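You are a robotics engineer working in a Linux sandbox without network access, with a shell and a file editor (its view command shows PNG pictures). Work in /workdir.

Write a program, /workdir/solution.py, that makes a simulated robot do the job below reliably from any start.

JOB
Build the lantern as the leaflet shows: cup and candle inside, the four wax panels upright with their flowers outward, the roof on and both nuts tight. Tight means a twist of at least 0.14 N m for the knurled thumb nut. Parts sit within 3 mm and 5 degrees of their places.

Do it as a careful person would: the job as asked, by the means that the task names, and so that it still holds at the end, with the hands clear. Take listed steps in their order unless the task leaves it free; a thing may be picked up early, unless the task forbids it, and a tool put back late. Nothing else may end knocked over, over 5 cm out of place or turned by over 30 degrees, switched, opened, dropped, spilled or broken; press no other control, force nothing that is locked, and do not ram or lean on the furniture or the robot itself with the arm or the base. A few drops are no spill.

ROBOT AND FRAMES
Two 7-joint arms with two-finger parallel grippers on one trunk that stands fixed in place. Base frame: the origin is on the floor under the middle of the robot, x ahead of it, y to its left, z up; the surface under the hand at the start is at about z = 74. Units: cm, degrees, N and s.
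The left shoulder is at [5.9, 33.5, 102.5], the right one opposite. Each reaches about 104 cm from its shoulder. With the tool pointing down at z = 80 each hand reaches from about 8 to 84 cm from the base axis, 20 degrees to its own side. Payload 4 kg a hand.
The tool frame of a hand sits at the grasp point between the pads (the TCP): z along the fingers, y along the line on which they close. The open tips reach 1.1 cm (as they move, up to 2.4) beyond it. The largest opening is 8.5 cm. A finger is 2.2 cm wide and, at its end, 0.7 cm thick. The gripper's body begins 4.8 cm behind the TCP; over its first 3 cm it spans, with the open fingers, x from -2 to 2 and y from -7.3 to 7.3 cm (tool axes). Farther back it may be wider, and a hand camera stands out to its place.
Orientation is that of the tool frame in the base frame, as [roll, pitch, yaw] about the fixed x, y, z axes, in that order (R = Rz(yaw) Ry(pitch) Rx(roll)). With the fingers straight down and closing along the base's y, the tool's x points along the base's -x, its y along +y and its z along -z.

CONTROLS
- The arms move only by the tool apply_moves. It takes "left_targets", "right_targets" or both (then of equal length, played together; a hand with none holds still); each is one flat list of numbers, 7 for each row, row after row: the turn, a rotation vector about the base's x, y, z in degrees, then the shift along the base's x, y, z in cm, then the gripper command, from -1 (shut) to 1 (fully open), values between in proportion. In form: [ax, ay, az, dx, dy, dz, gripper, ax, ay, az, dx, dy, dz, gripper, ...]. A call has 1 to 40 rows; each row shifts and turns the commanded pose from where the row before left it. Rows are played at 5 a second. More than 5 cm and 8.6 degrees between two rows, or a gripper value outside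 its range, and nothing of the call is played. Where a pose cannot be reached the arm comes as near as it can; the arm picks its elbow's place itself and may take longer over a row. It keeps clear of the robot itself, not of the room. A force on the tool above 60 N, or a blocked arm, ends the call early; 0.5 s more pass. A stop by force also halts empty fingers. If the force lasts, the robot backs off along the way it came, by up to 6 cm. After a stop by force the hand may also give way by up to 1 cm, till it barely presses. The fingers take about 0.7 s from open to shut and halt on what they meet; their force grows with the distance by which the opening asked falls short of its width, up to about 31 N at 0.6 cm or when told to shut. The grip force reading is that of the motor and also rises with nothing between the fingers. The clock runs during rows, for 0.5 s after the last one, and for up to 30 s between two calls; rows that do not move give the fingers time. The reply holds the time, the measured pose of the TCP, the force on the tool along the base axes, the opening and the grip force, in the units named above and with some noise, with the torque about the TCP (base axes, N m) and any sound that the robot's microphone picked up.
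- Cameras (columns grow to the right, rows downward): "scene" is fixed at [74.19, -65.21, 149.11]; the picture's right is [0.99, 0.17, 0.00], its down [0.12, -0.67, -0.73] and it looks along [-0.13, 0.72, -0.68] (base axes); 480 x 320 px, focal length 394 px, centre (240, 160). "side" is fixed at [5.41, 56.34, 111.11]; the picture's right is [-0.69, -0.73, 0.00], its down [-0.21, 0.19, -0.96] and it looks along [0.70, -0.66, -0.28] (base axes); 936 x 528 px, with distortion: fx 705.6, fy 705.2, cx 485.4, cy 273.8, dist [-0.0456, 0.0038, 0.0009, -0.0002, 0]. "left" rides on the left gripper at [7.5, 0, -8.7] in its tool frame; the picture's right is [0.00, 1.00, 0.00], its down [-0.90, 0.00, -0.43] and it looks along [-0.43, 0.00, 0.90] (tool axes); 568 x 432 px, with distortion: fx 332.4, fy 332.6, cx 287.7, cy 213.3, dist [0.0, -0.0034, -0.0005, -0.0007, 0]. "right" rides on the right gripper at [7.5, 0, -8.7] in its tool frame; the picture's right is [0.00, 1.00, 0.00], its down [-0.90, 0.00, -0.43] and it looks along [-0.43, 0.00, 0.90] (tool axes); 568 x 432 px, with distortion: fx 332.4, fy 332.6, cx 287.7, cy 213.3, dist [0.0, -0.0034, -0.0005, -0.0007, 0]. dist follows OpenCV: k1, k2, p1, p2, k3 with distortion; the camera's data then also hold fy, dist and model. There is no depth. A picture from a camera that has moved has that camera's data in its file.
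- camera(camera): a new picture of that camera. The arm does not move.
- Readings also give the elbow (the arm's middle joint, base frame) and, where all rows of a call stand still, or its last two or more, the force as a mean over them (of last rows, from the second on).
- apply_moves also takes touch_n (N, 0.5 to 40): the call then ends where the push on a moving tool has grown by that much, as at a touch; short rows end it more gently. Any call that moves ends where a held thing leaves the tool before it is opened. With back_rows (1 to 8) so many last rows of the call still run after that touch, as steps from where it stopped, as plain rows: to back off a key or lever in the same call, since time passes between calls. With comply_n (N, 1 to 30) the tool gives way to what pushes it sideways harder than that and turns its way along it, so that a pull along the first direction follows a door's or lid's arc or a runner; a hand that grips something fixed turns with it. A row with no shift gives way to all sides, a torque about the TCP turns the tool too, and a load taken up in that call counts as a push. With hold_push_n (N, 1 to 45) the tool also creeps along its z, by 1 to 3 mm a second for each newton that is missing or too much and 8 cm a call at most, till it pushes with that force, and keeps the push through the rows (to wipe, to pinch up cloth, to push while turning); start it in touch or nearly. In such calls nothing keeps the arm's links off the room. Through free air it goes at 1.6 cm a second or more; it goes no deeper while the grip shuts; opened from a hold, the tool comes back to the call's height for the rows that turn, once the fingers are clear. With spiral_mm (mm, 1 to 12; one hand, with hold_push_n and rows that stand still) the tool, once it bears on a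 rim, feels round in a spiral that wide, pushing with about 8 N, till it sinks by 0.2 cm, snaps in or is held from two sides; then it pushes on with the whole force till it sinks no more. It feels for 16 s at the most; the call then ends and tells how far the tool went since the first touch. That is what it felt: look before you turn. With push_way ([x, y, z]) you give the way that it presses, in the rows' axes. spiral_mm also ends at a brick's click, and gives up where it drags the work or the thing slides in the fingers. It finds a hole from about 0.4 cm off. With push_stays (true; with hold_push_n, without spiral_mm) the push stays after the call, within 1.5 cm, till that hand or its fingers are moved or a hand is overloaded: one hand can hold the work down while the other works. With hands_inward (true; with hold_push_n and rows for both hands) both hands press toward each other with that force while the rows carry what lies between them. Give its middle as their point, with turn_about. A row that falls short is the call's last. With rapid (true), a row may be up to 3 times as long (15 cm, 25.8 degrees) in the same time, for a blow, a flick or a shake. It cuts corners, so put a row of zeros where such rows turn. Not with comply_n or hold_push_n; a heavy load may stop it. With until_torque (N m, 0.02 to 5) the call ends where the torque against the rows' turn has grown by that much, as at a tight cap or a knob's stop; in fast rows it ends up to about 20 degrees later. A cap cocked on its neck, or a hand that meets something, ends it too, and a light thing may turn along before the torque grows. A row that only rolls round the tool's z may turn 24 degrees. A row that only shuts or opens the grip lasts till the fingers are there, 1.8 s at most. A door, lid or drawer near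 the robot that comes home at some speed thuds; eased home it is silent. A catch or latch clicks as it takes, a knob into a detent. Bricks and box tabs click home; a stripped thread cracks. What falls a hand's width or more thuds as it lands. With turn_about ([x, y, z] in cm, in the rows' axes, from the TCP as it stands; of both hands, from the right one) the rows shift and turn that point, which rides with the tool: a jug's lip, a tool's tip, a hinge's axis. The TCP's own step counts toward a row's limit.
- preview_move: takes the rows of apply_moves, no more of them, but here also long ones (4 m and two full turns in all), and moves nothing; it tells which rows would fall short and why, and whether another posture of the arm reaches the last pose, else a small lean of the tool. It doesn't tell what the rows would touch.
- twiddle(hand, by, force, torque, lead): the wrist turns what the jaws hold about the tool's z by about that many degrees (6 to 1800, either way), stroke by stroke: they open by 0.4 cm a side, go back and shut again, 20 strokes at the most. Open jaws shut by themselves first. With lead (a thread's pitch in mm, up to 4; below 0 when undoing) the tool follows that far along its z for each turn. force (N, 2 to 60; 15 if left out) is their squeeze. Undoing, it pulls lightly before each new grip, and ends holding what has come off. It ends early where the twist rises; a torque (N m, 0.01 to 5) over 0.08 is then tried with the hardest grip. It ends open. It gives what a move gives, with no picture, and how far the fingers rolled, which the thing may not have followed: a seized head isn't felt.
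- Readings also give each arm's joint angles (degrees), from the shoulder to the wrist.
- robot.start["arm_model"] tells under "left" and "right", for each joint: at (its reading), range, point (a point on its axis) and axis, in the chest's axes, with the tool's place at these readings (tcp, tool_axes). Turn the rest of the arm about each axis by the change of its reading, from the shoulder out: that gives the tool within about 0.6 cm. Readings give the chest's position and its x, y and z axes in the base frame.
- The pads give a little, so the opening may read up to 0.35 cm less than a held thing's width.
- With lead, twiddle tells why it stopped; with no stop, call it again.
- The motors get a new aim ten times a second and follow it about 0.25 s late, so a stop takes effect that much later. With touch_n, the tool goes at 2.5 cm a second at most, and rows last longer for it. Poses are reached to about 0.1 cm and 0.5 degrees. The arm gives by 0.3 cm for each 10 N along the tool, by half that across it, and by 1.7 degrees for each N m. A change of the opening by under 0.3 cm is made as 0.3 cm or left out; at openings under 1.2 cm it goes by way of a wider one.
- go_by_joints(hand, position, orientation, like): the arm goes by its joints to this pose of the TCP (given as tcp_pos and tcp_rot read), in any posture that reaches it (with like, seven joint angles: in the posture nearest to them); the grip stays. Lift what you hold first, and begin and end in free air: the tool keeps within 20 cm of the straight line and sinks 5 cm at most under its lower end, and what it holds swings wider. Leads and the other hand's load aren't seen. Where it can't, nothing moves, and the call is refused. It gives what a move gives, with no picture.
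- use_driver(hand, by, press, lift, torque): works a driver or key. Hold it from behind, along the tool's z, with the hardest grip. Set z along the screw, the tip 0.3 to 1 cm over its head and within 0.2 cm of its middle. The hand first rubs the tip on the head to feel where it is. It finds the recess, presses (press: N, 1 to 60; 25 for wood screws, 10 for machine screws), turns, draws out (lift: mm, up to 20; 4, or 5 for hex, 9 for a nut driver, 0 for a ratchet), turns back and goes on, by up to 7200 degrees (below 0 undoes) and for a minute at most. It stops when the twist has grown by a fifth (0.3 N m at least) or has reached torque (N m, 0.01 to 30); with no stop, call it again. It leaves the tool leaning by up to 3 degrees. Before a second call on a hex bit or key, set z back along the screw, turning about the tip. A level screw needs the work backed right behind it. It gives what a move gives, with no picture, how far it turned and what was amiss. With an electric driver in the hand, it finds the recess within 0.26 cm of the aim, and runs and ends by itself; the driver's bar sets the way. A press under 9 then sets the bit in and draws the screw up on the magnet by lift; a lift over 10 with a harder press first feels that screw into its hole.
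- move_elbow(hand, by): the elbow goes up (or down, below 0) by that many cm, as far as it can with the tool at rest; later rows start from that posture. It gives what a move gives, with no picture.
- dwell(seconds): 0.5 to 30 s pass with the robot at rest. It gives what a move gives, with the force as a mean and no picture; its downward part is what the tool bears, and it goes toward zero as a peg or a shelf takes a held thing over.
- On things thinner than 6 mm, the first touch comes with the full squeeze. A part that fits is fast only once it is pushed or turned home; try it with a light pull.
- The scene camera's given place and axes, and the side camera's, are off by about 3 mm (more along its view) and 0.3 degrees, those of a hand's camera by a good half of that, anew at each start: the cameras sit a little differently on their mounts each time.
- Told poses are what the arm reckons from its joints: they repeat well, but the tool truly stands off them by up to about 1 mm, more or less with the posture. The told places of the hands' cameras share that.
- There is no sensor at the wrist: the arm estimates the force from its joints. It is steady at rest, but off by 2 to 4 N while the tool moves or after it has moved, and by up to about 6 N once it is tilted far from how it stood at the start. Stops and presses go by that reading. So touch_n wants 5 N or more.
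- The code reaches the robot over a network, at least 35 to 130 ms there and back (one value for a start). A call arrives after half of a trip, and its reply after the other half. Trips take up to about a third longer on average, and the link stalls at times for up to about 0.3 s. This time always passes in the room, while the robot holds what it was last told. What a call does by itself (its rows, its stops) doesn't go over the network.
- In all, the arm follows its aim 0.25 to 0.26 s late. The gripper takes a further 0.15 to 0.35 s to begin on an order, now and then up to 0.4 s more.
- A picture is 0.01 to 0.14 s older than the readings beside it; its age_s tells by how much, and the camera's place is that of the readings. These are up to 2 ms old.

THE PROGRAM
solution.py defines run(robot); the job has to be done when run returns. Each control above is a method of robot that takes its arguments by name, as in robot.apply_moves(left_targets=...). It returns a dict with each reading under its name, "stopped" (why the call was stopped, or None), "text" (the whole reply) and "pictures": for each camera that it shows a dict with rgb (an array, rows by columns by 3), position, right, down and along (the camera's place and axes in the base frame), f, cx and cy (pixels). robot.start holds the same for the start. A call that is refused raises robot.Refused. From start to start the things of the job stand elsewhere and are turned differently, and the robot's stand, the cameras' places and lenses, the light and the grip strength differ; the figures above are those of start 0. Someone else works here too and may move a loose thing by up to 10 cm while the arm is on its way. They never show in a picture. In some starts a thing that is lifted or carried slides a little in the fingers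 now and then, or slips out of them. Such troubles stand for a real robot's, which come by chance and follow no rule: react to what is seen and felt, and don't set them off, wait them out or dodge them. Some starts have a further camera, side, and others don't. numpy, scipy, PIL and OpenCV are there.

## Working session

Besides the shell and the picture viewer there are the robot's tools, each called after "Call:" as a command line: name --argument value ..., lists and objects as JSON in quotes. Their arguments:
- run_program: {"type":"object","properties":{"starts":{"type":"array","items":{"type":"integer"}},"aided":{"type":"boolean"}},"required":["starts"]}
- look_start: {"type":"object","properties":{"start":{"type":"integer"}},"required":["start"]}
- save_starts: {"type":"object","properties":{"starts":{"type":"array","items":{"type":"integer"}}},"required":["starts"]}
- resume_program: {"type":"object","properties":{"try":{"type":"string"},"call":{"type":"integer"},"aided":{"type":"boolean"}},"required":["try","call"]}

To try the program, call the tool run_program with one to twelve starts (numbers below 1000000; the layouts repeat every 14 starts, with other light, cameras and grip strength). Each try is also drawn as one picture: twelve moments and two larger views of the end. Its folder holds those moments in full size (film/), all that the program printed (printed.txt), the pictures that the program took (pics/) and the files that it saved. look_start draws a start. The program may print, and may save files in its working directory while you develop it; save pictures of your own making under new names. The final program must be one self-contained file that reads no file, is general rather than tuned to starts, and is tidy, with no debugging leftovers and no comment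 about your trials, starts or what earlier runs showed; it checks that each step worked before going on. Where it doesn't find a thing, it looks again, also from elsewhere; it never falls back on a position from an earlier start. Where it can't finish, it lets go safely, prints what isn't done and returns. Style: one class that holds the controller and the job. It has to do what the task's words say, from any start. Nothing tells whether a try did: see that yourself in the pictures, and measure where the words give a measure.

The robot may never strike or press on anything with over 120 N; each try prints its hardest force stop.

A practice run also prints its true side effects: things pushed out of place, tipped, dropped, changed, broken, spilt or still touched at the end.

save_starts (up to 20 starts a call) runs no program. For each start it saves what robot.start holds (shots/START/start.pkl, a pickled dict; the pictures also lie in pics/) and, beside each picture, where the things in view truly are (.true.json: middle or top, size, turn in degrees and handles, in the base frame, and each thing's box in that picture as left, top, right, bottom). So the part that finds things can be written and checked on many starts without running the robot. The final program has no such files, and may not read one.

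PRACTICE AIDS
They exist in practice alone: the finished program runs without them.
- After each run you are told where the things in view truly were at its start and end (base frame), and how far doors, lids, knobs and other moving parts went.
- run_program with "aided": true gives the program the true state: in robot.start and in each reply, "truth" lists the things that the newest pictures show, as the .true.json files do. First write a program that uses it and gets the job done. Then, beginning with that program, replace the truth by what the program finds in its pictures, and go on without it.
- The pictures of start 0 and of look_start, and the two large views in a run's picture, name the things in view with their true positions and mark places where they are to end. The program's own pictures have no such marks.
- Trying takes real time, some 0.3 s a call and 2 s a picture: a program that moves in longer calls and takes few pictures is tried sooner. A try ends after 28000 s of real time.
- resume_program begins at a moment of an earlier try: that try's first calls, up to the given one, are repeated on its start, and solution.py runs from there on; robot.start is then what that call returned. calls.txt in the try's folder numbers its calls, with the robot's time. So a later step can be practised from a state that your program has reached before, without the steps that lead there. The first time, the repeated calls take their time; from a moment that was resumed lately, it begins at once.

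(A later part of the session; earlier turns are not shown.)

```bash
cd /workdir && sed -n 1,470p src/b_job.py
```

```text
# ---------------------------------------------------------------- the controller and the job

HANDS = ('left', 'right')
WRIST = 30.95           # from the TCP back to the wrist's centre
ARM_REACH = 72.0        # from the shoulder to the wrist's centre, short of a straight arm
WORK_REACH = 69.3       # the same seen from above, with the hand upright over the frame
HAND_ROOM = 20.0        # between the hands
HIGH = 106.0            # a height of the TCP at which the hand passes over everything
LOW_LIFT = 1.5          # of a thing that is moved over free table
FINGER_PLAY = 0.8       # between a pad and a part as the hand comes down
TOUCH = 7.0             # the rise in force that counts as a touch
NUT_PITCH = 1.0         # mm
SNUG, TIGHT = 0.15, 0.22    # N m; the job asks for 0.14
NUDGES = ((0, 0), (0, 0), (0.12, 0), (-0.12, 0), (0, 0.12), (0, -0.12))     # of the aim, try after try
LEANS = range(-20, 70, 10)      # of the hand, to reach things that are far off or close to others
TIPPING_LEAN = 55       # of the hand that takes a fallen part; it sets it down leaning the other way
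PANEL_LEANS = range(-65, 70, 5)     # of the hand against the face of a toppled panel
ROUNDS, DEAD_ENDS = 20, 3       # after so many fresh looks, or so many plans that fail, the job is given up
PANELS = ('panel 1', 'panel 2', 'panel 3', 'panel 4')
NUTS = ('nut 1', 'nut 2')
STEPS = (('cup',), ('candle',), PANELS, ('roof',), NUTS)

# Where the hands look from, in rounds: the distance and bearing from the shoulder, and the lean.
LOOKOUTS = ({'left': ((50, -23, 12), (70, -18, 25)), 'right': ((52, 22, 12), (76, 15, 25))},
            {'left': ((48, -48, 5), (56, -4, 15), (76, -32, 32)), 'right': ((46, 45, 5), (62, -3, 20), (74, 30, 32))})

# By what carries a thing: how far it may stray from where it is thought to be, and the poses to try first.
STRAYS = {None: Record(slack=(0.7, 0.7, 0, 0, 0, 3), starts=[pose()]),
          'block': Record(slack=(0.5, 0.2, 0, 1.5, 0, 1), starts=[pose(turn=(lean, 0, 0)) for lean in (0, -4, 4)]),
          'frame': Record(slack=(0.2, 0.2, 0.3, 1.5, 1.5, 1), starts=[pose(z * UP) for z in (0, 0.6, 1.2)])}


class Trouble(Exception):
    """A step did not go as it should."""


class NoWay(Trouble):
    """The planning found no way to do a step."""


def kind_of(name):
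    return name.rstrip(' 1234')


def other_hand(hand):
    return HANDS[1 - HANDS.index(hand)]


def raised(T, height):
    return pose(height * UP) @ T


def drawn_back(tool, way):
    return tool @ pose((0, 0, -way))


def straight(start, goal, pace, swing=0.0):
    """Poses from one to another, pace cm apart at most; swing is their turn about the vertical."""
    shift = (goal - start)[:3, 3]
    rest = turn_of(pose(turn=-swing * UP) @ goal @ inv(start))
    count = int(np.ceil(max(norm(shift) / pace, (abs(swing) + norm(rest)) / min(8.0, 8.0 * pace), 1)))
    return [pose(start[:3, 3] + share * shift, share * swing * UP) @ pose(turn=share * rest) @ pose(-start[:3, 3])
            @ start for share in np.linspace(0, 1, count + 1)]


def footprint(kind):
    """Points that cover the place which a kind of part takes on the table."""
    rim = square_ring(5.8, 5.8, 8) if kind in ('frame', 'roof') else circle(KINDS[kind].radius, count=12)
    return at_height(np.r_[rim, 0.66 * rim, 0.33 * rim], 0)


def opening_for(name):
    """How far the fingers are open as they come down round a part."""
    return min(PARTS[kind_of(name)].width + 2 * FINGER_PLAY, FULL_OPENING)


def rise_over(kind, seat):
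    """How high above its seat a part is carried."""
    return max(PARTS[kind].entry, POST_TOP) + 2.0 - seat[2, 3]


def cheapest(ways):
    return min(ways, key=itemgetter(0))


class LanternBuilder:
    def __init__(self, robot):
        self.robot = robot
        self.readings = dict(robot.start)
        chest = np.array(robot.start['chest position'])
        self.shoulder = {hand: chest + robot.start['arm_model'][hand]['point'][1] for hand in HANDS}
        self.home = {hand: downward((*(self.shoulder[hand][:2] + (41, 0)), HIGH - 2), 0) for hand in HANDS}
        self.finger_order = {hand: 1.0 for hand in HANDS}
        self.mount = {}         # hand: the correction of its camera's told pose
        self.calibrated = set()     # the hands whose correction was refined over the frame
        self.things = {}        # name: what carries it (None, a hand or a thing) and its pose on that
        self.origin = {}        # kind: the same for the place outside the frame from which one was last taken
        self.table = None       # the lines that bound the table
        self.tried = []         # the grips tried so far
        self.done = []

    # ------------------------------------------------------------ the arms

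    def order(self, control, **arguments):
        """Calls a control, keeps its readings and tells why it stopped, if it did."""
        reply = getattr(self.robot, control)(**arguments)
        self.readings.update(reply)
        return reply['stopped']

    def tool(self, hand):
        T = pose(self.readings[hand + '_tcp_pos'])
        T[:3, :3] = Rotation.from_euler('xyz', self.readings[hand + '_tcp_rot'], degrees=True).as_matrix()
        return T

    def opening(self, hand):
        return self.readings[hand + '_gripper_width']

    def azimuth(self, hand, T):
        return bearing(T[:3, 3] - self.shoulder[hand])

    def spin(self, hand, T):
        """About how far the last joint is turned in a pose."""
        return wrap(bearing(T[:3, 0]) - self.azimuth(hand, T))

    def swing(self, hand, start, goal, joint=0.0):
        """The turn about the vertical between two poses that the last joint, now about there, allows."""
        spin = joint + wrap(self.spin(hand, start) - joint)
        return self.spin(hand, goal) - spin + wrap(self.azimuth(hand, goal) - self.azimuth(hand, start))

    def span(self, hand, T):
        return norm(T[:2, 3] - self.shoulder[hand][:2])

    def to_wrist(self, hand, T):
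        return T[:3, 3] - WRIST * T[:3, 2] - self.shoulder[hand]

    def reaches(self, hand, *poses):
        """Whether a hand gets to these poses, well clear of the table, while the other one waits."""
        waiting = self.home[other_hand(hand)][:2, 3]
        return all(36 < norm(self.to_wrist(hand, T)) <= ARM_REACH and norm(T[:2, 3] - waiting) > HAND_ROOM
                   and tilt_of(T) > 113 and (T @ CAMERA)[2, 3] > TABLE_Z + 4.5 for T in poses)

    def crew(self, T, radius=0.0):
        """The hands that can work all round a place, out to a radius."""
        return {hand for hand in HANDS if 35 + radius < self.span(hand, T) < WORK_REACH - radius
                and norm((T - self.home[other_hand(hand)])[:2, 3]) > HAND_ROOM + radius}

    def within_reach(self, hand, T):
        """The pose, drawn in toward the shoulder if it lies too far out."""
        wrist = self.to_wrist(hand, T)
        excess = norm(wrist[:2]) - np.sqrt((ARM_REACH + 0.4) ** 2 - wrist[2] ** 2)
        return pose(-max(excess, 0) * toward(bearing(wrist))) @ T

    def rows(self, hand, *ways):
        """The rows that lead through ways of poses."""
        return [[*turn_of(after @ inv(before)), *(after - before)[:3, 3], self.finger_order[hand]]
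                for way in ways for before, after in zip(way, way[1:])]

    def still(self, hand):
        return [[0.0] * 6 + [self.finger_order[hand]]]

    def play(self, hand, rows, **options):
        """Plays rows and tells whether a touch that was asked for ended them."""
        for first in range(0, len(rows), 40):
            targets = [float(number) for row in rows[first:first + 40] for number in row]
            stopped = self.order('apply_moves', **{hand + '_targets': targets}, **options)
            name = self.load(hand)
            if name and self.opening(hand) < PARTS[kind_of(name)].width - 0.35:
                del self.things[name]
                raise Trouble(f'the {name} slipped out of the fingers')
            if stopped and 'touch_n' in options:
                return True
            if stopped:
                raise Trouble(stopped)
        return False

    def move(self, hand, goal, pace=2.0, **options):
        return self.play(hand, self.rows(hand, straight(self.tool(hand), goal, pace)), **options)

    def feel(self, hand, way, force=TOUCH):
        """Goes along a way of (pose, pace) until something resists; tells whether it did."""
        starts = [self.tool(hand)] + [T for T, _ in way]
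        lines = [straight(start, goal, pace) for start, (goal, pace) in zip(starts, way)]
        return self.play(hand, self.rows(hand, *lines), touch_n=force)

    def set_fingers(self, hand, opening):
        order = min(2 * opening / FULL_OPENING - 1, 1.0)
        if order != self.finger_order[hand]:
            self.finger_order[hand] = order
            self.play(hand, self.still(hand))

    def travel(self, hand, goal, level=None):
        """Goes up to a level, over to the goal and down, turning the way that the last joint allows."""
        start, goal = self.tool(hand), self.within_reach(hand, goal)
        level = self.free_level(hand) if level is None else level
        up, over = [self.within_reach(hand, raised(T, max(level - T[2, 3], 0))) for T in (start, goal)]
        joint = self.readings[hand + '_joint angles'][6] * (1 if hand == 'right' else -1)
        across = [self.within_reach(hand, T) for T in straight(up, over, 3.5, self.swing(hand, up, over, joint))]
        self.play(hand, self.rows(hand, straight(start, up, 2.5), across, straight(over, goal, 2.5)) + self.still(hand))
        if norm(self.tool(hand)[:3, 3] - goal[:3, 3]) > 2:
            raise Trouble(f'the {hand} hand did not get where it was sent')

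    def approach(self, hand, goal, point=(0, 0, 0)):
        """Comes to a pose along the fingers, in steps that take out the arm's error at a point of the tool.

        Tells whether it got there without touching anything.
        """
        way = 0.8
        touched = self.feel(hand, [(drawn_back(goal, way), 0.5)], TOUCH + 1)
        for step in (0.4, 0.4, 0.0, 0.0):
            error = put(drawn_back(goal, way), point) - put(self.tool(hand), point)
            if touched or (step == 0 and norm(error[:2]) < 0.07):
                break
            row = [0, 0, 0, *(0.6 * error + step * goal[:3, 2]), self.finger_order[hand]]
            touched = self.play(hand, [row], touch_n=TOUCH + 1)
            way -= step
        return not touched

    def park(self, hand):
        """Puts a hand aside with its elbow up, where it is out of the other hand's way."""
        home = self.home[hand]
        if norm(self.tool(hand)[:3, 3] - home[:3, 3]) > 1:
            self.travel(hand, home)
        if abs(self.readings[hand + '_joint angles'][2]) > 10:
            self.order('go_by_joints', hand=hand, position=home[:3, 3].tolist(), orientation=[180.0, 0.0, 0.0],
                       like=[0.0, 15.0, 0.0, 90.0, 0.0, 75.0, 0.0])

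    def park_both(self):
        for hand in sorted(HANDS, key=lambda hand: abs(self.tool(hand)[1, 3])):
            self.park(hand)

    # ------------------------------------------------------------ what is known of the things

    def where(self, name):
        if name is None:
            return np.eye(4)
        if name in HANDS:
            return self.tool(name)
        if name not in self.things:
            raise Trouble(f'the {name} was not found')
        return self.where(self.things[name].carrier) @ self.things[name].local

    def record(self, name, T, carrier=None):
        self.things[name] = Record(carrier=carrier, local=inv(self.where(carrier)) @ T)

    def carried_by(self, carrier):
        return [name for name, thing in self.things.items() if thing.carrier == carrier]

    def load(self, hand):
        return next(iter(self.carried_by(hand)), None)

    def shapes(self, *but):
        return [moved(KINDS[kind_of(name)].shape, self.where(name)) for name in self.things if name not in but]

    def next_parts(self):
        """The parts of the first step that is not finished."""
        return next(filter(None, ([name for name in step if name not in self.done] for step in STEPS)), [])

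    def on_stud(self, name):
        thing = self.things[name]
        return name in NUTS and thing.carrier == 'frame' and norm(STUDS - thing.local[:2, 3], axis=1).min() < 0.4

    def top_of(self, name):
        return self.where(name)[2, 3] + KINDS[kind_of(name)].height

    def free_height(self, load):
        """How high a load is carried: over the other things, but the frame low, as it would swing in the fingers."""
        tops = [self.top_of(name) - TABLE_Z for name in self.things if name not in (load, 'leaflet')]
        return LOW_LIFT if load == 'frame' else max([STUD_TOP, *tops]) + 2.0

    def free_level(self, hand):
        """The height of the TCP at which the hand and its load pass over the things on the table."""
        load = self.load(hand)
        below = self.tool(hand)[2, 3] - self.where(load)[2, 3] if load else 2.5
        return TABLE_Z + self.free_height(load) + below

    def clearance(self, tool, opening, obstacles):
        balls = hand_balls(opening)
        return np.min(distance(obstacles, put(tool, balls[:, :3])) - balls[:, 3])

    # ------------------------------------------------------------ looking

    def look(self, hand):
        picture = self.robot.camera(camera=hand)['pictures'][hand]
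        return make_view(picture, self.tool(hand), self.mount.get(hand, np.eye(4)), self.opening(hand))

    def look_around(self, hand, T):
        """Views of a place on the table from three sides."""
        views = []
        self.park(other_hand(hand))
        for spin in (-120, 0, 120):
            self.travel(hand, downward((*T[:2, 3], TABLE_Z + 17), self.azimuth(hand, T) + spin))
            self.set_fingers(hand, FULL_OPENING)
            views.append(self.look(hand))
        return views

    def calibrate_roughly(self, views):
        """Finds how a hand's camera sits on its mount from where the pads show, and corrects the views."""
        match = max((fit_mount([view], pads_shape(view.opening), view.tool, np.zeros(6)) for view in views),
                    key=attrgetter('support'))
        mount = match.mount if match.support > 0.5 else pose()
        for view in views:
            view.T = view.T @ mount
        return mount

    def calibrate(self, hand):
        """Refines how a hand's camera sits on its mount, by looking at the frame."""
        frame = self.where('frame')
        views = self.look_around(hand, frame)
        match = fit_mount(views, KINDS['frame'].shape, frame, STRAYS[None].slack, self.shapes('frame'))
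        if match.support < 0.55:
            raise Trouble('the frame is no longer where it was')
        self.mount[hand] = self.mount[hand] @ match.mount
        self.calibrated.add(hand)
        self.record('frame', match.T)

    def sight(self, views, name, least=0.45):
        """Refines a thing's pose and tells whether it shows about where it is thought to be."""
        kind, carrier = KINDS[kind_of(name)], self.things[name].carrier
        slack = np.array(STRAYS[carrier].slack) * [1, 1, 1, 1, 1, kind.period > 0]
        starts = [self.where(name) @ start for start in STRAYS[carrier].starts]
        match = best_fit(views, kind.shape, starts, slack, self.shapes(name))
        if match.support >= least:
            self.record(name, match.T, carrier)
        return match.support >= least

    def likely_places(self, views, name, least):
        """The places on the table that look like a thing and are not taken by another, the best first."""
        others = self.shapes(name, *self.carried_by(name))
        return [T for score, T in search(views, kind_of(name), WORK_MIDDLE, WORK_SPAN)
                if score > least and not (others and distance(joined(*others), put(T, [UP]))[0] < 0.7)]

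    def find_on_table(self, views, name):
        """Searches the whole table for a thing that stands on it and tells whether it is there."""
        known = dict(self.things)
        for T in self.likely_places(views, name, 0.92 if name == 'leaflet' else 0.73):
            flipped = name in known and known[name].local[:3, 0] @ T[:3, 0] < 0
            self.record(name, T @ pose(turn=180 * flipped * UP))
            if name == 'leaflet' or self.sight(views, name, 0.3):
                return True
        self.things = known
        return False

    def find_dropped(self, views, name):
        """Looks from close by for a part that may have fallen over, and tells whether it is there."""
        kind, around = kind_of(name), self.shapes()
        for T in self.likely_places(views, name, 0.5)[:3]:
            hand = min(HANDS, key=lambda hand: self.span(hand, T))
            close = [altered(view, screens=around) for view in self.look_around(hand, T)]
            place = search(close, kind, T[:2, 3], 4, 0.2)[0][1][:3, 3]
            posture, match = fit_posture(close, kind, pose(place, self.azimuth(hand, T) * UP), around)
            if match.support > 0.4:
                self.record(name.replace(kind, posture), match.T)
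                return True
        return False

    def find_toppled_panel(self, views, name):
        """Looks from close by for a panel that has fallen; its foot is the end that is nearer to where that was."""
        def places(views, centre, span):
            screened = [altered(view, screens=self.shapes('block')) for view in views]
            return [search(screened, 'toppled panel', centre, span, 0.3, rest)[0] for rest in RESTS]

        kind = 'toppled panel' if 'toppled panel' in self.origin else 'panel'
        foot = (self.where(self.origin[kind].carrier) @ self.origin[kind].local @ KINDS[kind].tipped)[:3, 3]
        _, T = max(places(views, foot, 15), key=itemgetter(0))
        close = self.look_around(min(HANDS, key=lambda hand: self.span(hand, T)), T)
        starts = [start @ pose(turn=turn * UP) for _, start in places(close, T[:2, 3], 5) for turn in (0, 90)]
        toppled = KINDS['toppled panel']
        match = best_fit(close, toppled.shape, starts, (0.7, 0.7, 0.7, 5, 10, 5), self.shapes())
        if match.support > 0.5:
            ends = match.T, match.T @ pose(turn=180 * UP)
            self.record('toppled ' + name, min(ends, key=lambda T: norm((T @ toppled.tipped)[:3, 3] - foot)))

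    def find_in_frame(self, views, name):
        """Looks for a part at its free seats in the frame and tells whether it is there."""
        for seat in self.free_seats(name, turns=[0]):
            self.record(name, self.where('frame') @ seat, 'frame')
            if self.sight(views, name) and likeness(views, kind_of(name), self.where(name)) > 0.55:
                return True
            del self.things[name]
        return False

    def find_panels(self, views, names):
        """Finds the panels that stand in the block."""
        for y in SLOTS:
            name = next((name for name in names if name not in self.things), None)
            if name:
                self.record(name, self.where('block') @ pose((0, y, SLOT_FLOOR)), 'block')
                if not (self.sight(views, name, 0.35) and likeness(views, 'panel', self.where(name)) > 0.6):
                    del self.things[name]

    def face_panel(self, views, name):
        """Turns what is known of a panel to agree with the side that has the flowers; tells whether that shows."""
        T = self.where(name)
        (front, front_area), (back, back_area) = [flower_share(views, T, side, self.shapes(name)) for side in (-1, 1)]
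        if max(front_area, back_area) < 100:
            return False
        if (front < 0.08) if front_area > back_area else (back > 0.08):
            self.record(name, T @ pose(turn=180 * UP), self.things[name].carrier)
        return True

    def take_stock(self, views):
        """Finds the things anew, except the parts that are fitted, and tells whether none is missing."""
        self.things = {name: self.things[name] for name in ('frame', *self.done) if self.done}
        if not self.find_on_table(views, 'frame'):
            return False
        names = [name for name in ('leaflet', 'block', 'roof', 'cup', 'candle', *NUTS) if name not in self.done]
        panels = [name for name in PANELS if name not in self.done]
        handled = [name for name in self.next_parts() if kind_of(name) in self.origin]
        toppling = [name for name in handled if kind_of(name) in FALLEN]
        beside = [altered(view, screens=self.shapes()) for view in views]
        for name in names:
            if name not in toppling:
                self.find_on_table(beside, name)
        if 'block' in self.things:
            self.find_panels(views, panels)
        for name in handled:
            found = (name in self.things or (name in toppling and self.find_dropped(beside, name))
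                     or self.find_in_frame(views, name))
            if not found and name in PANELS:
                self.find_toppled_panel(views, name)
        for name in panels:
            if name in self.things and not self.face_panel(views, name):
                del self.things[name]
        return len(self.things) == 1 + len(self.done + names + panels)

    def survey(self):
        """Looks over the table from above, from more places if something is not found."""
        views = []
        self.park_both()
        for lookouts in LOOKOUTS:
            for hand, places in lookouts.items():
                self.park(other_hand(hand))
                self.set_fingers(hand, FULL_OPENING)
                for reach, angle, lean in places:
                    place = self.shoulder[hand] + reach * toward(angle)
                    self.travel(hand, downward((*place[:2], HIGH), angle, lean), HIGH)
                    views.append(self.look(hand))
                if hand not in self.mount:
                    self.mount[hand] = self.calibrate_roughly(views[-len(places):])
            if self.take_stock(views):
                break
        self.table = table_outline(views)

    def check_load(self, view, hand):
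        """Measures how the load sits between the pads, in which it may have slid down or twisted."""
        name, pads = self.load(hand), self.tool(hand) @ pose((0, 0, 1.2))
        kind, T, around = kind_of(name), self.where(name), self.shapes(name)
        shape, turn = KINDS[kind].shape, 3.0 if kind == 'roof' else 0.0
        if kind != 'panel':
            slack, starts = (0.2, 0.1, 0, 0.3, 1, turn), [raised(T, -drop) for drop in (0, 0.6, 1.2)]
            slide = T[2, 3] - best_fit([view], shape, starts, (0, 0.1, 0.5, 0, 0, turn), around, pads).T[2, 3]
        elif self.opening(hand) > PANEL_HALF:      # held by its edges
            slack, slide = (0.2, 0.1, 0.2, 0.5, 5, 0.5), 0.0
        else:
            slack = (0.05, 0.05, 0, 0.2, 1.5, 0.2)
            T = fit([view], shape, T, slack, around, pads).T
            slide = panel_slide(view, T)
        match = fit([view], shape, raised(T, -slide if abs(slide) > 0.2 else 0), slack, around, pads)
        if match.support >= 0.4:
            self.record(name, match.T, hand)
        elif match.count > 40:
            raise Trouble(f'the {name} does not sit right in the fingers')

    def inspect(self, hand, name, seat):
        """Checks from two places that a part which was just let go sits in its seat."""
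        tool, middle = self.tool(hand), self.where('frame')[:3, 3]
        side = np.sign(tool[:3, 1] @ (middle + toward(self.azimuth(hand, tool) + 180) - tool[:3, 3]))
        views = [self.look(hand)]
```

```bash
cd /workdir && sed -n 470,951p src/b_job.py
```

```text
        views = [self.look(hand)]
        self.travel(hand, raised(tool @ pose((0, 8 * side, 0)), max(self.free_level(hand) - tool[2, 3], 0)))
        views.append(self.look(hand))
        self.sight_carrier(views, 'frame')
        if not self.sight(views, name, 0.35):
            raise Trouble(f'the {name} does not show in its seat')
        if kind_of(name) == 'panel':
            self.face_panel(views, name)
        error = inv(seat) @ self.things[name].local
        centre = KINDS[kind_of(name)].height / 2 * UP
        if norm(put(error, centre) - centre) > PARTS[kind_of(name)].leeway or norm(turn_of(error)) > 5:
            raise Trouble(f'the {name} does not sit as it should')

    def sight_carrier(self, views, name):
        """Refines the pose of the block or the frame, which goes by its roof once that is on."""
        marker = 'roof' if name == 'frame' and 'roof' in self.done else name
        before = self.where(marker)
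        match = fit(views, KINDS[marker].shape, before, STRAYS[None].slack, self.shapes(marker))
        if match.support < 0.4:
            raise Trouble(f'the {name} is no longer where it was')
        self.record(name, match.T @ inv(before) @ self.where(name))

    def sight_stud(self, view, seat):
        """Corrects the frame's place by the stud of one seat."""
        stud = self.where('frame') @ pose((*seat[:2, 3], 0))
        match = fit([view], STUD, stud, (0.15, 0.15, 0, 0, 0, 0), self.shapes('frame'), reaches=(5, 3, 2))
        if match.support > 0.5:
            self.record('frame', match.T @ inv(stud) @ self.where('frame'))

    def find_holes(self, hand):
        """Finds which corners of the held roof have the holes."""
        self.move(hand, self.within_reach(hand, raised(self.tool(hand), 3.0)), 1.0)
        view = self.look(hand)
        self.check_load(view, hand)
        roof = self.where('roof')
        contrast = spot_contrast(view, put(roof, at_height(POST * CORNERS, ROOF_PLATE / 2)), 0.12, 0.7)
        if contrast[1::2].max() > contrast[::2].max():
            self.record('roof', roof @ pose(turn=90 * UP), hand)

    # ------------------------------------------------------------ planning

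    def grips(self, name, leans):
        """The poses in which the tool can hold a part."""
        part, T = PARTS[kind_of(name)], self.where(name)
        for lean, hold, heading in product(leans, part.holds, part.headings):
            cosine, sine, _ = toward(lean)
            dip = (PAD_HALF_WIDTH - PAD_ROUNDING) * abs(sine) + PAD_ROUNDING * (1 - cosine)
            tips = np.r_[hold, part.tips + dip] + 0.55 * (part.top - part.tips) * sine * toward(heading)
            yield T @ drawn_back(downward(tips, heading, lean), tip_reach(part.width))

    def hover_over(self, name, grip, gap=3.0):
        """The pose behind a grip in which the finger tips stand clear of the part by a gap."""
        return drawn_back(grip, KINDS[kind_of(name)].height - PARTS[kind_of(name)].tips + gap)

    def strain(self, hand, T):
        """A cost that grows toward the arm's limits. A hand that leans forward needs more of its last joint."""
        wrist, spin = self.to_wrist(hand, T), self.spin(hand, T) * (1 + 1.5 * max(T[2, 0], 0))
        return (spin / 110) ** 4 + (max(norm(wrist) - 64, 32 - wrist[0], 0) / 5) ** 2

    def good_grips(self, name, leans=(0,)):
        """(cost, hand, grip) for each grip that a hand reaches without touching other things."""
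        beneath = [other for other in self.things if self.top_of(other) < self.where(name)[2, 3] + 0.2]
        obstacles = joined(*self.shapes(name, *beneath))
        for grip in self.grips(name, leans):
            hover = self.hover_over(name, grip)
            hands = [hand for hand in HANDS if self.reaches(hand, grip, hover)]
            room = min(self.clearance(T, opening_for(name), obstacles) for T in (grip, hover)) if hands else 0
            repeats = sum(norm(grip - tried) < 1 for tried in self.tried)
            cost = 3 * max(2.0 - room, 0) ** 2 + (180 - tilt_of(grip)) / 5 + 2 * repeats
            yield from ((cost + self.strain(hand, grip), hand, grip) for hand in hands if room > 0.2)

    def free_seats(self, name, turns=None):
        """The poses in the frame that a part may take: at the seat that it is in, or else at the empty ones."""
        part = PARTS[kind_of(name)]
        users = [[other for other in self.carried_by('frame') if kind_of(other) == kind_of(name)
                  and norm(self.things[other].local[:2, 3] - seat[:2, 3]) < 2] for seat in part.seats]
        wanted = [name] if [name] in users else []
        return [seat @ pose(turn=turn * UP) for seat, user in zip(part.seats, users) if user == wanted
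                for turn in turns or part.turns]

    def ways_to_fit(self, name):
        """(cost, name, hand, grip, seat) for each way to take a part and seat it with one hand."""
        kind, frame = kind_of(name), self.where('frame')
        for (cost, hand, grip), seat in product(self.good_grips(name), self.free_seats(name)):
            hold = inv(self.where(name)) @ grip
            heading = bearing(hold[:3, 0])
            end = frame @ seat @ pose(turn=-heading * (kind != 'panel') * UP) @ hold
            if (hand in self.calibrated and self.reaches(hand, end, raised(end, rise_over(kind, seat)))
                    and (kind != 'roof' or abs(wrap(4 * heading)) < 1)):
                yield cost + self.strain(hand, end), name, hand, grip, seat

    def ways_to_slot(self, name, leans):
        """(cost, hand, grip, slot) for each way to take a panel and stand it in an empty slot of the block."""
        panel, obstacles = self.where(name) @ KINDS[kind_of(name)].tipped, joined(*self.shapes(name))
        taken = np.array([self.things[other].local[1, 3] for other in self.carried_by('block')])
        slots = [pose((0, y, SLOT_FLOOR), turn * UP) for y in SLOTS for turn in (0, 180) if all(abs(taken - y) > 2)]
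        for (cost, hand, grip), slot in product(self.good_grips(name, leans), slots):
            end = self.where('block') @ slot @ inv(panel) @ grip
            way = [self.hover_over('panel', end), *straight(end, raised(end, rise_over('panel', slot)), 3.0)]
            if tilt_of(end) > 138 and self.reaches(hand, *way) and self.strain(hand, end) < 3:
                room = min(self.clearance(T, opening_for(name), obstacles) for T in way)
                if room > 0.3:
                    yield cost + self.strain(hand, end) + 1 / room + (180 - tilt_of(end)) / 5, hand, grip, slot

    def gaps(self, name, points):
        """The distances, seen from above, between points and a thing on the table."""
        x, y, _ = np.moveaxis(put(inv(self.where(name)), points), -1, 0)
        half = {'frame': (5.7, 5.7), 'roof': (5.8, 5.8), 'block': (4.8, 9.2), 'leaflet': (21, 10)}.get(name)
        if half is None:
            return np.hypot(x, y) - KINDS[kind_of(name)].radius
        y = y - 10 * (name == 'leaflet')
        return np.hypot(np.maximum(abs(x) - half[0], 0), np.maximum(abs(y) - half[1], 0))

    def free_places(self, name):
        """Poses on the table, clear of the other things, where a thing can be set down; with their gaps."""
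        kind = KINDS[kind_of(name)]
        grid = floor_grid(WORK_MIDDLE, WORK_SPAN, 1.0)[..., :2].reshape(-1, 2)
        grid = grid[np.max(grid @ self.table[:, :2].T + self.table[:, 2], 1) < -max(kind.radius, 6.0)]
        if 'leaflet' in self.things:
            grid = grid[put(inv(self.where('leaflet')), at_height(grid, TABLE_Z))[:, 1] < 0]
        others = [other for other in self.carried_by(None) if other != name]
        turns = range(0, 360, 45) if kind_of(name) in LYING else (0, -14, 14, -28, 28, 45) if kind.period else [0]
        for turn in turns:
            turned = pose(turn=(bearing(self.where(name)[:3, 0]) + turn) * UP)
            points = at_height(grid, TABLE_Z)[:, None] + put(turned, footprint(kind_of(name)))
            gaps = np.min([self.gaps(other, points) for other in others], (0, 2))
            yield from ((pose((*place, TABLE_Z)) @ turned, gap) for place, gap in zip(grid, gaps) if gap > 1.5)

    def lift_needed(self, name, goal):
        """How high a thing has to be lifted to pass straight to a goal; a hand that swings far passes over all."""
        start = self.where(name)
        ends = [put(T, footprint(kind_of(name))) for T in (start, goal)]
        path = np.linspace(*ends, 2 + int(norm(goal[:3, 3] - start[:3, 3]) / 1.5))[1:]
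        swings = norm(turn_of(goal @ inv(start))) > 50
        met = [other for other in self.carried_by(None)
               if other != name and (self.gaps(other, path).min() < 0.8 or (swings and other != 'leaflet'))]
        tops = [self.top_of(each) for other in met for each in (other, *self.carried_by(other))]
        return max(LOW_LIFT + max(tops, default=TABLE_Z) - TABLE_Z, self.free_height(name) * (tilt_of(start) > 10))

    def ways_to_move(self, name, worth, leans=LEANS, tipped=pose()):
        """(name, hand, grip, goal, lift) for moves of a thing to free places on the table, the best first.

        worth(pose) is the cost of a place, or None to rule it out; tipped is the pose on the thing that rests there.
        """
        def fits(hand, grip, end, lift):
            up, over = raised(grip, lift), raised(end, lift)
            return (tilt_of(end) > 120 and abs(end[2, 1]) < 0.05 and self.reaches(hand, end, over)
                    and self.strain(hand, end) < 3 and self.clearance(end, opening, obstacles) > 1
                    and all(self.clearance(T, opening, obstacles) > 0.2
                            for T in straight(up, over, 4.0, self.swing(hand, up, over))))

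        start, obstacles = self.where(name), joined(*self.shapes(name))
        opening, highest = opening_for(name), self.free_height(name)
        grips = [(hand, grip) for _, hand, grip in sorted(self.good_grips(name, leans), key=itemgetter(0))
                 if self.strain(hand, grip) < 3][:12]
        places = [(cost + 3 * max(3.5 - gap, 0) ** 2 + norm(T[:3, 3] - start[:3, 3])
                   + 0.05 * norm(turn_of(T @ inv(start))), T @ inv(tipped))
                  for T, gap in self.free_places(name) if grips and (cost := worth(T)) is not None]
        places = [(cost, T, lift) for cost, T in sorted(places, key=itemgetter(0))[:1500]
                  if (lift := self.lift_needed(name, T)) <= highest]
        for _, goal, lift in sorted(places, key=lambda place: place[0] + 2 * place[2]):
            yield from islice(((name, hand, grip, goal, lift) for hand, grip in grips
                               if fits(hand, grip, goal @ inv(start) @ grip, lift)), 1)

    def supposing(self, places, answer):
        """What answer() would be if things stood in other places on the table, or (None) were gone."""
        known = self.things
        gone = [name for name, T in places.items() if T is None]
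        self.things = {name: Record(carrier=None, local=places[name]) if name in places else thing
                       for name, thing in known.items() if name not in gone and thing.carrier not in gone}
        result = answer()
        self.things = known
        return result

    def leading_to(self, wanted, moves, gone=()):
        """Those of some moves after which wanted() would hold, with some other things gone."""
        return ((name, hand, grip, goal, lift) for name, hand, grip, goal, lift in islice(moves, 100)
                if self.supposing({name: goal, **dict.fromkeys(gone)}, wanted))

    def detours(self, name, moves, worth=None):
        """Moves that open a way for moves() of a thing: its own to a place of some worth, or those of other parts."""
        def handy(T):
            return 0 if self.crew(T) and not any(np.round(T[:2, 3]) % 3) else None

        def opened():
            return any(moves())

        yield from self.leading_to(opened, self.ways_to_move(name, worth or handy))
        others = [other for other in self.carried_by(None) if kind_of(other) in PARTS and other not in (name, 'frame')]
        for group in chain(combinations(others, 1), combinations(others, 2)):
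            if self.supposing(dict.fromkeys(group), opened):
                yield from self.leading_to(opened, self.ways_to_move(group[0], handy), group[1:])

    def way_in(self, hand, carrier, seat):
        """The poses of the load on its carrier on the way into a seat: the start, then stages of (way, force).

        A panel is a close fit between two posts, so it goes into the frame with one corner first.
        """
        name = self.load(hand)
        entry = BLOCK_TOP if carrier == 'block' else PARTS[kind_of(name)].entry
        depth = entry - seat[2, 3]
        home = [(raised(seat, min(depth, 0.3)), 0.4), (raised(seat, -0.45), 0.12)]
        if (kind_of(name), carrier) != ('panel', 'frame'):
            return raised(seat, depth + 0.3), [([(raised(seat, max(depth - 0.5, 0.3)), 0.15), *home], TOUCH)]
        side = np.sign((self.where('frame') @ seat)[:3, 0] @ (self.shoulder[hand] - self.where('frame')[:3, 3]))

        def tipped(outward, down, angle):
            crossing = pose((side * (PANEL_HALF + outward), 0, depth), (0, side * angle, 0))
            return seat @ crossing @ pose((-side * PANEL_HALF, 0, -down))

        return tipped(-0.17, -0.3, 8), [([(tipped(-0.17, 0.36, 8), 0.15)], TOUCH),
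                                        ([(tipped(0.12, 0.36, 8), 0.1), (tipped(0.14, 0.95, 5), 0.15),
                                          (tipped(0, 1.4, 0), 0.15)], TOUCH + 2), (home, TOUCH + 3)]

    # ------------------------------------------------------------ handling

    def pick(self, hand, name, grip):
        """Looks at a part from close by, takes it and checks that it is between the pads."""
        part = PARTS[kind_of(name)]
        hold = inv(self.where(name)) @ grip
        self.tried.append(grip)
        self.park(other_hand(hand))
        self.travel(hand, self.hover_over(name, grip))
        self.set_fingers(hand, opening_for(name))
        for doubt in (0.0, 0.3, 0.3):
            before = grip
            if not self.sight([self.look(hand)], name):
                raise Trouble(f'the {name} is no longer where it was')
            grip = self.where(name) @ hold
            if norm(grip[:3, 3] - before[:3, 3]) < doubt:
                break
            self.move(hand, self.hover_over(name, grip, 1.5), 1.0)
        arrived = self.approach(hand, grip)
        if arrived:
            self.set_fingers(hand, 0)
        if not arrived or abs(self.opening(hand) - part.width + 0.05) > 0.25:
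            self.let_go(hand, name)
            raise Trouble(f'the fingers missed the {name}')
        if self.things[name].carrier != 'frame':
            self.origin[kind_of(name)] = self.things[name]
        error = inv(self.tool(hand)) @ grip
        centred = pose(error[:3, 3] * [1, 0, 1], turn_of(error) * [0, 1, 0])
        self.record(name, self.tool(hand) @ centred @ inv(hold), hand)

    def let_go(self, hand, name):
        """Opens the fingers and draws them clear of a part."""
        held = self.opening(hand) if self.finger_order[hand] == -1 else 0
        self.set_fingers(hand, max(opening_for(name), held + 2 * FINGER_PLAY))
        clear = self.within_reach(hand, self.hover_over(name, self.tool(hand)))
        self.play(hand, self.rows(hand, straight(self.tool(hand), clear, 1.0)) + self.still(hand))

    def set_down(self, hand, goal, lift):
        """Carries the load at a height to a pose on the table and leaves it there."""
        name = self.load(hand)
        end = goal @ inv(self.things[name].local)
        self.travel(hand, raised(end, lift), end[2, 3] + lift)
        self.feel(hand, [(raised(end, 0.6), 0.5), (raised(end, -0.3), 0.15)], TOUCH * (4 if name == 'frame' else 2))
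        if self.tool(hand)[2, 3] - end[2, 3] > 1.2:
            raise Trouble(f'something is in the way of the {name}')
        self.record(name, goal)
        self.origin[kind_of(name)] = self.things[name]
        self.let_go(hand, name)

    def shift(self, name, moves, worth=None):
        """Makes the first of moves() of a thing on the table, or else a move that opens a way for one."""
        for part, hand, grip, goal, lift in chain(moves(), self.detours(name, moves, worth)):
            self.pick(hand, part, grip)
            self.set_down(hand, goal, lift)
            return
        raise NoWay(f'there is no way to put the {name} where it is needed')

    def seat(self, hand, carrier, seat):
        """Carries the load to a seat in the frame or the block and lowers it in, taking aim anew if it sticks."""
        name = self.load(hand)
        kind = kind_of(name)
        rise = rise_over(kind, seat)
        aside = pose((-3.5 if kind == 'roof' else 0, 0, 0))
        for nudge in NUDGES:
            self.travel(hand, raised(self.where(carrier) @ seat @ inv(self.things[name].local), rise) @ aside)
            view = self.look(hand)
            self.check_load(view, hand)
            self.sight_carrier([view], carrier)
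            if kind == 'nut':
                self.sight_stud(view, seat)
            hold = self.things[name].local
            aim = pose(self.tool(hand)[:3, :2] @ nudge) @ self.where(carrier)
            start, stages = self.way_in(hand, carrier, seat)
            self.move(hand, raised(aim @ seat @ inv(hold), rise - 0.3))
            if self.approach(hand, aim @ start @ inv(hold), hold[:3, 3]):
                for way, force in stages:
                    if self.feel(hand, [(aim @ T @ inv(hold), pace) for T, pace in way], force):
                        break
            if self.where(name)[2, 3] - (aim @ seat)[2, 3] < PARTS[kind].short:
                return
            self.move(hand, raised(self.tool(hand), (aim @ start)[2, 3] - self.where(name)[2, 3]), 0.5)
        raise Trouble(f'the {name} does not go into its seat')

    def slot_in(self, hand, slot):
        """Leaves the held panel in a slot of the block."""
        name = self.load(hand)
        self.origin['panel'] = Record(carrier='block', local=slot)
        self.seat(hand, 'block', slot)
        self.things[name] = self.origin['panel']
        self.origin.pop('toppled panel', None)
        self.let_go(hand, name)

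    def put_back(self, hand):
        """Returns the load to where it was taken from."""
        name = self.load(hand)
        origin = self.origin[kind_of(name)]
        if origin.carrier is None:
            self.set_down(hand, origin.local, self.free_height(name))
        else:
            self.slot_in(hand, origin.local)

    def put_aside(self, hand):
        """Stands the load on the roomiest free place away from where the hand is."""
        name = self.load(hand)
        lift = self.free_height(name)
        for T, _ in sorted(self.free_places(name), key=itemgetter(1), reverse=True):
            if hand in self.crew(T) and norm((T - self.tool(hand))[:2, 3]) > 8 and self.lift_needed(name, T) <= lift:
                self.set_down(hand, T, lift)
                return
        raise NoWay(f'there is no free place for the {name}')

    def tighten(self, hand):
        """Runs a nut down its stud and tells whether it came to rest with the twist that the job asks for."""
        def resists(angle, torque):
            stopped = self.order('twiddle', hand=hand, by=angle, force=20.0, torque=torque, lead=NUT_PITCH)
            self.finger_order[hand] = 2 * self.opening(hand) / FULL_OPENING - 1
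            return 'torque' in (stopped or '')

        part = PARTS['nut']
        slide = self.tool(hand)[2, 3] - (TABLE_Z + part.seats[0][2, 3] + part.tips + tip_reach(part.width))
        if slide > 0.25:
            self.set_fingers(hand, part.width + FINGER_PLAY)
            self.move(hand, raised(self.tool(hand), -slide), 0.2)
        return any(resists(1800.0, SNUG) and (resists(120.0, TIGHT) or resists(60.0, SNUG)) for _ in range(6))

    # ------------------------------------------------------------ the job

    def place_frame(self, passing_on):
        """Moves the frame until a hand that takes each panel reaches all round it.

        With passing_on, one panel that both hands take will do, as the others can go by way of its slot.
        """
        def takers():
            hands = [{hand for _, hand, _ in self.good_grips(name)} for name in PANELS if name in self.things]
            return [set(HANDS)] if passing_on and set(HANDS) in hands else hands

        def serves():
            return all(self.crew(self.where('frame'), 6.5) & hands for hands in takers())

        def worth(T):
            crew, helpers = self.crew(T, 6.5), self.crew(T, 0.8)
            return 4 * (2 - len(crew)) + 8 * (2 - len(helpers)) if all(crew & hands for hands in needed) else None

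        needed = self.supposing({'frame': None}, takers)
        while not self.done and not serves():
            self.shift('frame', lambda: self.leading_to(serves, self.ways_to_move('frame', worth)))

    def ready_frame(self):
        """Brings the frame within reach while it is empty, and calibrates the hands that reach it."""
        try:
            self.place_frame(passing_on=False)
        except NoWay:
            self.place_frame(passing_on=True)
        for hand in sorted(self.crew(self.where('frame')) - self.calibrated):
            self.calibrate(hand)

    def pass_on(self, name):
        """Moves a panel to an empty slot of the block from which the other hand can fit it."""
        for _, hand, grip, slot in sorted(self.ways_to_slot(name, [0]), key=itemgetter(0)):
            if self.supposing({name: self.where('block') @ slot}, lambda: any(self.ways_to_fit(name))):
                self.pick(hand, name, grip)
                self.slot_in(hand, slot)
                return
        raise NoWay(f'there is no way to fit the {name}')

    def fetch(self, name):
        """Sets a part down where a hand that reaches its seat can take it."""
        def worth(T):
            return 0 if hands & self.crew(T, 2.5) else 6 if hands & self.crew(T) else None

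        crews = [self.crew(self.where('frame') @ seat) for seat in self.free_seats(name)]
        hands = self.calibrated & set().union(*crews)
        self.shift(name, lambda: self.leading_to(lambda: any(self.ways_to_fit(name)), self.ways_to_move(name, worth)))

    def tip(self, name):
        """Tips a fallen part toward standing, a panel into the block, or else lays it where there is room for that."""
        def tippings():
            return self.ways_to_move(name, lambda T: 0, [TIPPING_LEAN], tipped)

        def slottings():
            return list(self.ways_to_slot(name, PANEL_LEANS))

        def worth(T):
            grip = T @ hold
            handy = any(self.reaches(hand, grip) and self.strain(hand, grip) < 1 for hand in HANDS)
            return 0 if handy and self.clearance(drawn_back(grip, 3), opening_for(name), obstacles) > 1.5 else None

        obstacles, tipped = joined(*self.shapes(name)), KINDS[kind_of(name)].tipped
        hold = inv(self.where(name)) @ next(self.grips(name, [TIPPING_LEAN]))
        if kind_of(name) != 'toppled panel':
            self.shift(name, tippings, worth)
        elif ways := slottings():
            _, hand, grip, slot = cheapest(ways)
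            self.pick(hand, name, grip)
            self.record(name.replace('toppled ', ''), self.where(name) @ tipped, hand)
            del self.things[name]
            self.slot_in(hand, slot)
        else:
            self.shift(name, lambda: self.leading_to(slottings, self.ways_to_move(name, worth, PANEL_LEANS)))

    def install(self, names):
        """Takes the handiest of some like parts to its place in the frame, or else brings one nearer."""
        ways = [way for name in names if name in self.things for way in self.ways_to_fit(name)]
        if not ways:
            bring_nearer = self.pass_on if names[0] in PANELS else self.fetch
            bring_nearer(names[0])
            return
        _, name, hand, grip, seat = cheapest(ways)
        kind, threaded = kind_of(name), self.on_stud(name)
        self.pick(hand, name, grip)
        if not KINDS[kind].period:
            self.record(name, pose(self.where(name)[:3, 3], bearing(grip[:3, 0]) * UP), hand)
        if kind == 'roof':
            self.find_holes(hand)
            _, seat = cheapest((self.strain(hand, self.where('frame') @ each @ inv(self.things[name].local)), each)
                               for each in self.free_seats(name))
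        if not threaded:
            self.seat(hand, 'frame', seat)
        if kind == 'nut':
            seat = pose((*seat[:2, 3], POST_TOP + ROOF_PLATE))
        self.record(name, self.where('frame') @ seat, 'frame')
        tight = kind != 'nut' or self.tighten(hand)
        self.let_go(hand, name)
        if not tight:
            raise Trouble(f'the {name} does not get tight')
        self.inspect(hand, name, seat)
        self.record(name, self.where('frame') @ seat, 'frame')
        self.done.append(name)

    def empty_hands(self):
        for hand in filter(self.load, HANDS):
            try:
                self.put_back(hand)
            except Trouble as trouble:
                print(f'Setback: {trouble}.')
            if self.load(hand):
                self.put_aside(hand)

    def go_on(self):
        """Looks over the table, then sees to a fallen part or else fits the parts that are left."""
        self.empty_hands()
        self.survey()
        self.ready_frame()
        if lying := [name for name in self.things if kind_of(name) in LYING]:
            self.tip(lying[0])
        while self.next_parts() and not lying:
            self.install(self.next_parts())

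    def build(self):
        rounds = dead_ends = 0
        while self.next_parts() and rounds < ROUNDS and dead_ends < DEAD_ENDS:
            rounds += 1
            try:
                self.go_on()
            except (Trouble, self.robot.Refused) as trouble:
                dead_ends += isinstance(trouble, NoWay)
                print(f'Setback: {trouble}.')
        try:
            self.empty_hands()
            self.park_both()
        except (Trouble, self.robot.Refused) as trouble:
            print(f'The hands could not be put away: {trouble}.')
        undone = [name for step in STEPS for name in step if name not in self.done]
        print('Not done: ' + ', '.join(undone) + '.' if undone else 'The lantern is built.')


def run(robot):
    LanternBuilder(robot).build()
```

```bash
cd /workdir && cp src/a_vision.py dev/a_v9wip.py && cp src/b_job.py dev/b_v9wip.py && cat dev/a_v8.py dev/b_v8.py > solution.py && python -m py_compile solution.py && wc -l solution.py && cat dev/harness.py && cat dev/summ.py && cat dev/exp_drop.py && df -h /workdir | tail -1
```

```text
1515 solution.py


# ---- dev harness (not part of the final program)
import pickle, traceback, time as _time
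np.set_printoptions(suppress=True, linewidth=200, precision=2)
_LOG = open('log.txt', 'w'); _VIEWS = []; _B = [None]; _N = [0]
_SH={'lantern frame':'frame','candle cup':'cup','votive candle':'candle','flower wax panel':'panel','lantern roof':'roof','knurled thumb nut':'nut','slotted panel block':'block','lantern leaflet':'leaflet'}
def _w(*a):
    print(*a, file=_LOG); _LOG.flush()
def _f(a):
    if isinstance(a, np.ndarray) and a.shape == (4, 4):
        return f'<{a[:3,3]} y{bearing(a[:3,0]):.1f} t{min(tilt_of(a),180-tilt_of(a)):.1f}>'
    if isinstance(a, Record): return 'rec'
    if isinstance(a, (list, tuple)) and a and isinstance(a[0], Record): return f'{len(a)} recs'
    if isinstance(a, float): return f'{a:.2f}'
    if callable(a): return 'fn'
    return str(a)
_fit0 = fit
def fit(views, shape, T, slack, *a, **k):
    r = _fit0(views, shape, T, slack, *a, **k)
    kind = next((n for n, q in KINDS.items() if q.shape is shape), 'other')
    _w(f'      fit {kind} sup {r.support:.2f} n {r.count} d {r.T[:3,3]-T[:3,3]} r {turn_of(r.T@inv(T))} -> {_f(r.T)}')
    return r
_fm0 = fit_mount
def fit_mount(*a):
    r = _fm0(*a); _w(f'      mount sup {r.support:.2f} {r.mount[:3,3]} {turn_of(r.mount)} frame {_f(r.T)}'); return r
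class _Robot:
    def __init__(s, robot): s._r = robot; s.start = robot.start
    def __getattr__(s, name):
        f = getattr(s._r, name)
        if not callable(f) or name == 'Refused': return f
        def g(**k):
            r = f(**k); _N[0] += 1
            if name == 'camera':
                b = _B[0]; tr = r.get('truth') or []
                tr = tr['things'] if isinstance(tr, dict) else tr
                _VIEWS.append(dict(hand=k['camera'], picture=r['pictures'][k['camera']], readings={q: v for q, v in b.readings.items() if q not in ('pictures', 'truth')},
                                   things={n: b.where(n) for n in b.things}, carriers={n: t.carrier for n, t in b.things.items()}, mount=dict(b.mount), truth=tr, call=_N[0]))
                _w(f'    #{_N[0]} VIEW {len(_VIEWS)-1}', ' '.join(f"{_SH.get(t['name'])}{t['centre']}y{t['yaw']:.0f}" + (f"t{t['tilt']}" if t.get('tilt') else '') for t in tr))
            else:
                h = k.get('hand') or ('left' if 'left_targets' in k else 'right')
                n = len(k.get(h + '_targets', [])) // 7
                if h + '_tcp_pos' in r:
                    _w(f"    #{_N[0]} {name[:5]} {h[0]} n{n} t{r['clock']} p{r[h+'_tcp_pos']} r{r[h+'_tcp_rot']} F{r[h+'_wrist_force']} w{r[h+'_gripper_width']} g{r[h+'_gripper_force']} J3,7 {r[h+'_joint angles'][2]},{r[h+'_joint angles'][6]}", 'TOUCH' if 'as was asked' in (r['stopped'] or '') else (r['stopped'] or '')[:250], f"L{_f(_B[0].where(_B[0].load(h)) if 0 else pose(r[h+'_tcp_pos'], Rotation.from_euler('xyz', r[h+'_tcp_rot'], degrees=True).as_rotvec(degrees=True)) @ _B[0].things[_B[0].load(h)].local)}" if _B[0].load(h) else '')
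                extra = [l for l in r['text'].split('\n') if not l.startswith(('left_', 'right_', 'clock', 'chest', 'stopped in row', 'left joints', 'right joints'))]
                if extra: _w('        TEXT', ' | '.join(extra)[:900])
            return r
        return g
def _trace(name):
    f = getattr(LanternBuilder, name)
    def g(self, *a, **k):
        _w(f'  > {name}', *[_f(x) for x in a])
        try: r = f(self, *a, **k)
        except Trouble as e:
            _w(f'  ! {name}: {e}'); raise
        if r is not None and not isinstance(r, (list, Record)): _w(f'  < {name}', _f(r))
        return r
    setattr(LanternBuilder, name, g)
for _n in ('survey', 'pick', 'shift', 'seat', 'install', 'let_go', 'tighten', 'ready_frame', 'calibrate', 'put_back', 'inspect', 'set_down', 'tip', 'find_dropped', 'find_toppled_panel', 'pass_on'):
    if hasattr(LanternBuilder, _n): _trace(_n)
ROUNDS = 9
_ps0 = panel_slide
def panel_slide(*a):
    r = _ps0(*a); _w(f'      slide {r:.2f}'); return r
_fs0 = flower_share
def flower_share(*a):
    r = _fs0(*a); _w(f'      flowers side {a[2]} {r[0]:.2f} area {r[1]:.0f}'); return r
_insp = LanternBuilder.inspect
def _inspect(self, hand, name, seat):
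    try: _insp(self, hand, name, seat)
    finally:
        if name in self.things:
            er = inv(seat) @ self.things[name].local; c = KINDS[kind_of(name)].height / 2 * UP
            _w(f'  INSPECT {name} {put(er, c) - c} {turn_of(er)}')
LanternBuilder.inspect = _inspect
def _verdict(robot):
    seen = {}
    for cam in ('scene',):
        tr = robot.camera(camera=cam).get('truth') or []
        tr = tr['things'] if isinstance(tr, dict) else tr
    _w('FINAL', ' '.join(f"{_SH.get(t['name'])}{t['centre']}y{t['yaw']:.0f}" + (f"t{t['tilt']}" if t.get('tilt') else '') for t in tr))
def run(robot):
    b = _B[0] = LanternBuilder(_Robot(robot)); t = _time.process_time()
    try: b.build()
    except Exception:
        _w(traceback.format_exc()); print(traceback.format_exc()[-400:])
    _verdict(robot)
    _w('END', b.done, 'cpu', _time.process_time() - t, {n: _f(b.where(n)) for n in b.things})
    for v in _VIEWS:
        v['picture'] = dict(v['picture']); v['picture']['rgb'] = cv2.imencode('.png', v['picture']['rgb'])[1]
    pickle.dump(_VIEWS, open('views.pkl', 'wb'))
_fp0 = fit_posture
def fit_posture(*a):
    global fit
    f = fit; fit = _fit0
    try: r = _fp0(*a)
    finally: fit = f
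    _w(f'      POSTURE {r[0]} sup {r[1].support:.2f} {_f(r[1].T)}'); return r
import sys,glob,re
for d in sorted(sum([glob.glob(f'/workdir/runs/{a}*') for a in sys.argv[1:]],[])):
    L=open(d+'/log.txt').read().split('\n'); out=[]; cur=None; low=[]
    for i,l in enumerate(L):
        if l.startswith('  > seat'): cur=[prev,0,None]; out.append(cur)
        if l.startswith('  > pick'): prev=l.split()[3][:4]+l.split()[2][0].upper()
        if l.startswith('  > shift'): out.append(['SHIFT-'+l.split()[2][:4],-1,None])
        if l.startswith('  > survey'): out.append(['SURVEY',-1,None]); cur=None
        if l.startswith('  > let_go') or l.startswith('  > tighten'): cur=None
        if cur and 'VIEW' in l: cur[1]+=1
        m=re.search(r'L<\[ *\S+ +\S+ +(\S+) *\]',l)
        if cur and m: cur[2]=m.group(1)
        m=re.search(r'fit (\w+) sup (\S+) n (\d+)',l)
        if m and float(m.group(2))<0.6 and not any('VIEW' not in q and 'fit' not in q for q in []): low.append(f'{m.group(1)[:4]}{m.group(2)}')
        if l.startswith('  ! ') and not L[i-1].startswith('  ! '): out.append(['!!'+l[4:70],-1,None])
        if 'heard' in l: out.append(['HEARD'+l.split('heard:')[1][:12],-1,None])
    print(d.split('/')[-1],' '.join(a+(f'x{n}' if n>1 else '')+(f'@{z[1:]}' if z else '') for a,n,z in out),'| low:',*low[:12])


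# dev: each panel is dropped beside its slot once, on purpose
STEPS = (PANELS,); ROUNDS = 16
_seat0 = LanternBuilder.seat; _dropped = []
def _seat(self, hand, carrier, seat):
    if carrier == 'frame' and len(self.done) not in _dropped:
        _dropped.append(len(self.done))
        rng = np.random.default_rng(int(abs(self.readings['left_joint angles'][0] * 1000 + self.readings['clock'] * 10)))
        name = self.load(hand); hold = self.things[name].local; T = self.where(name); side = rng.choice([-1, 1])
        self.move(hand, raised(self.tool(hand), 2.0), 0.5)
        goal = raised(T, 1.6) @ pose((rng.uniform(-.6, .6), side * rng.uniform(0.6, 1.0), 0), (-side * 12, 0, rng.uniform(-6, 6)))
        self.move(hand, goal @ inv(hold), 0.3)
        del self.things[name]
        self.set_fingers(hand, 2.5); self.move(hand, drawn_back(self.tool(hand), 6), 1.0); self.play(hand, self.still(hand) * 3)
        raise Trouble('dropped on purpose')
    _seat0(self, hand, carrier, seat)
LanternBuilder.seat = _seat
/dev/vda        252G  6.8G   75G   9% /
```

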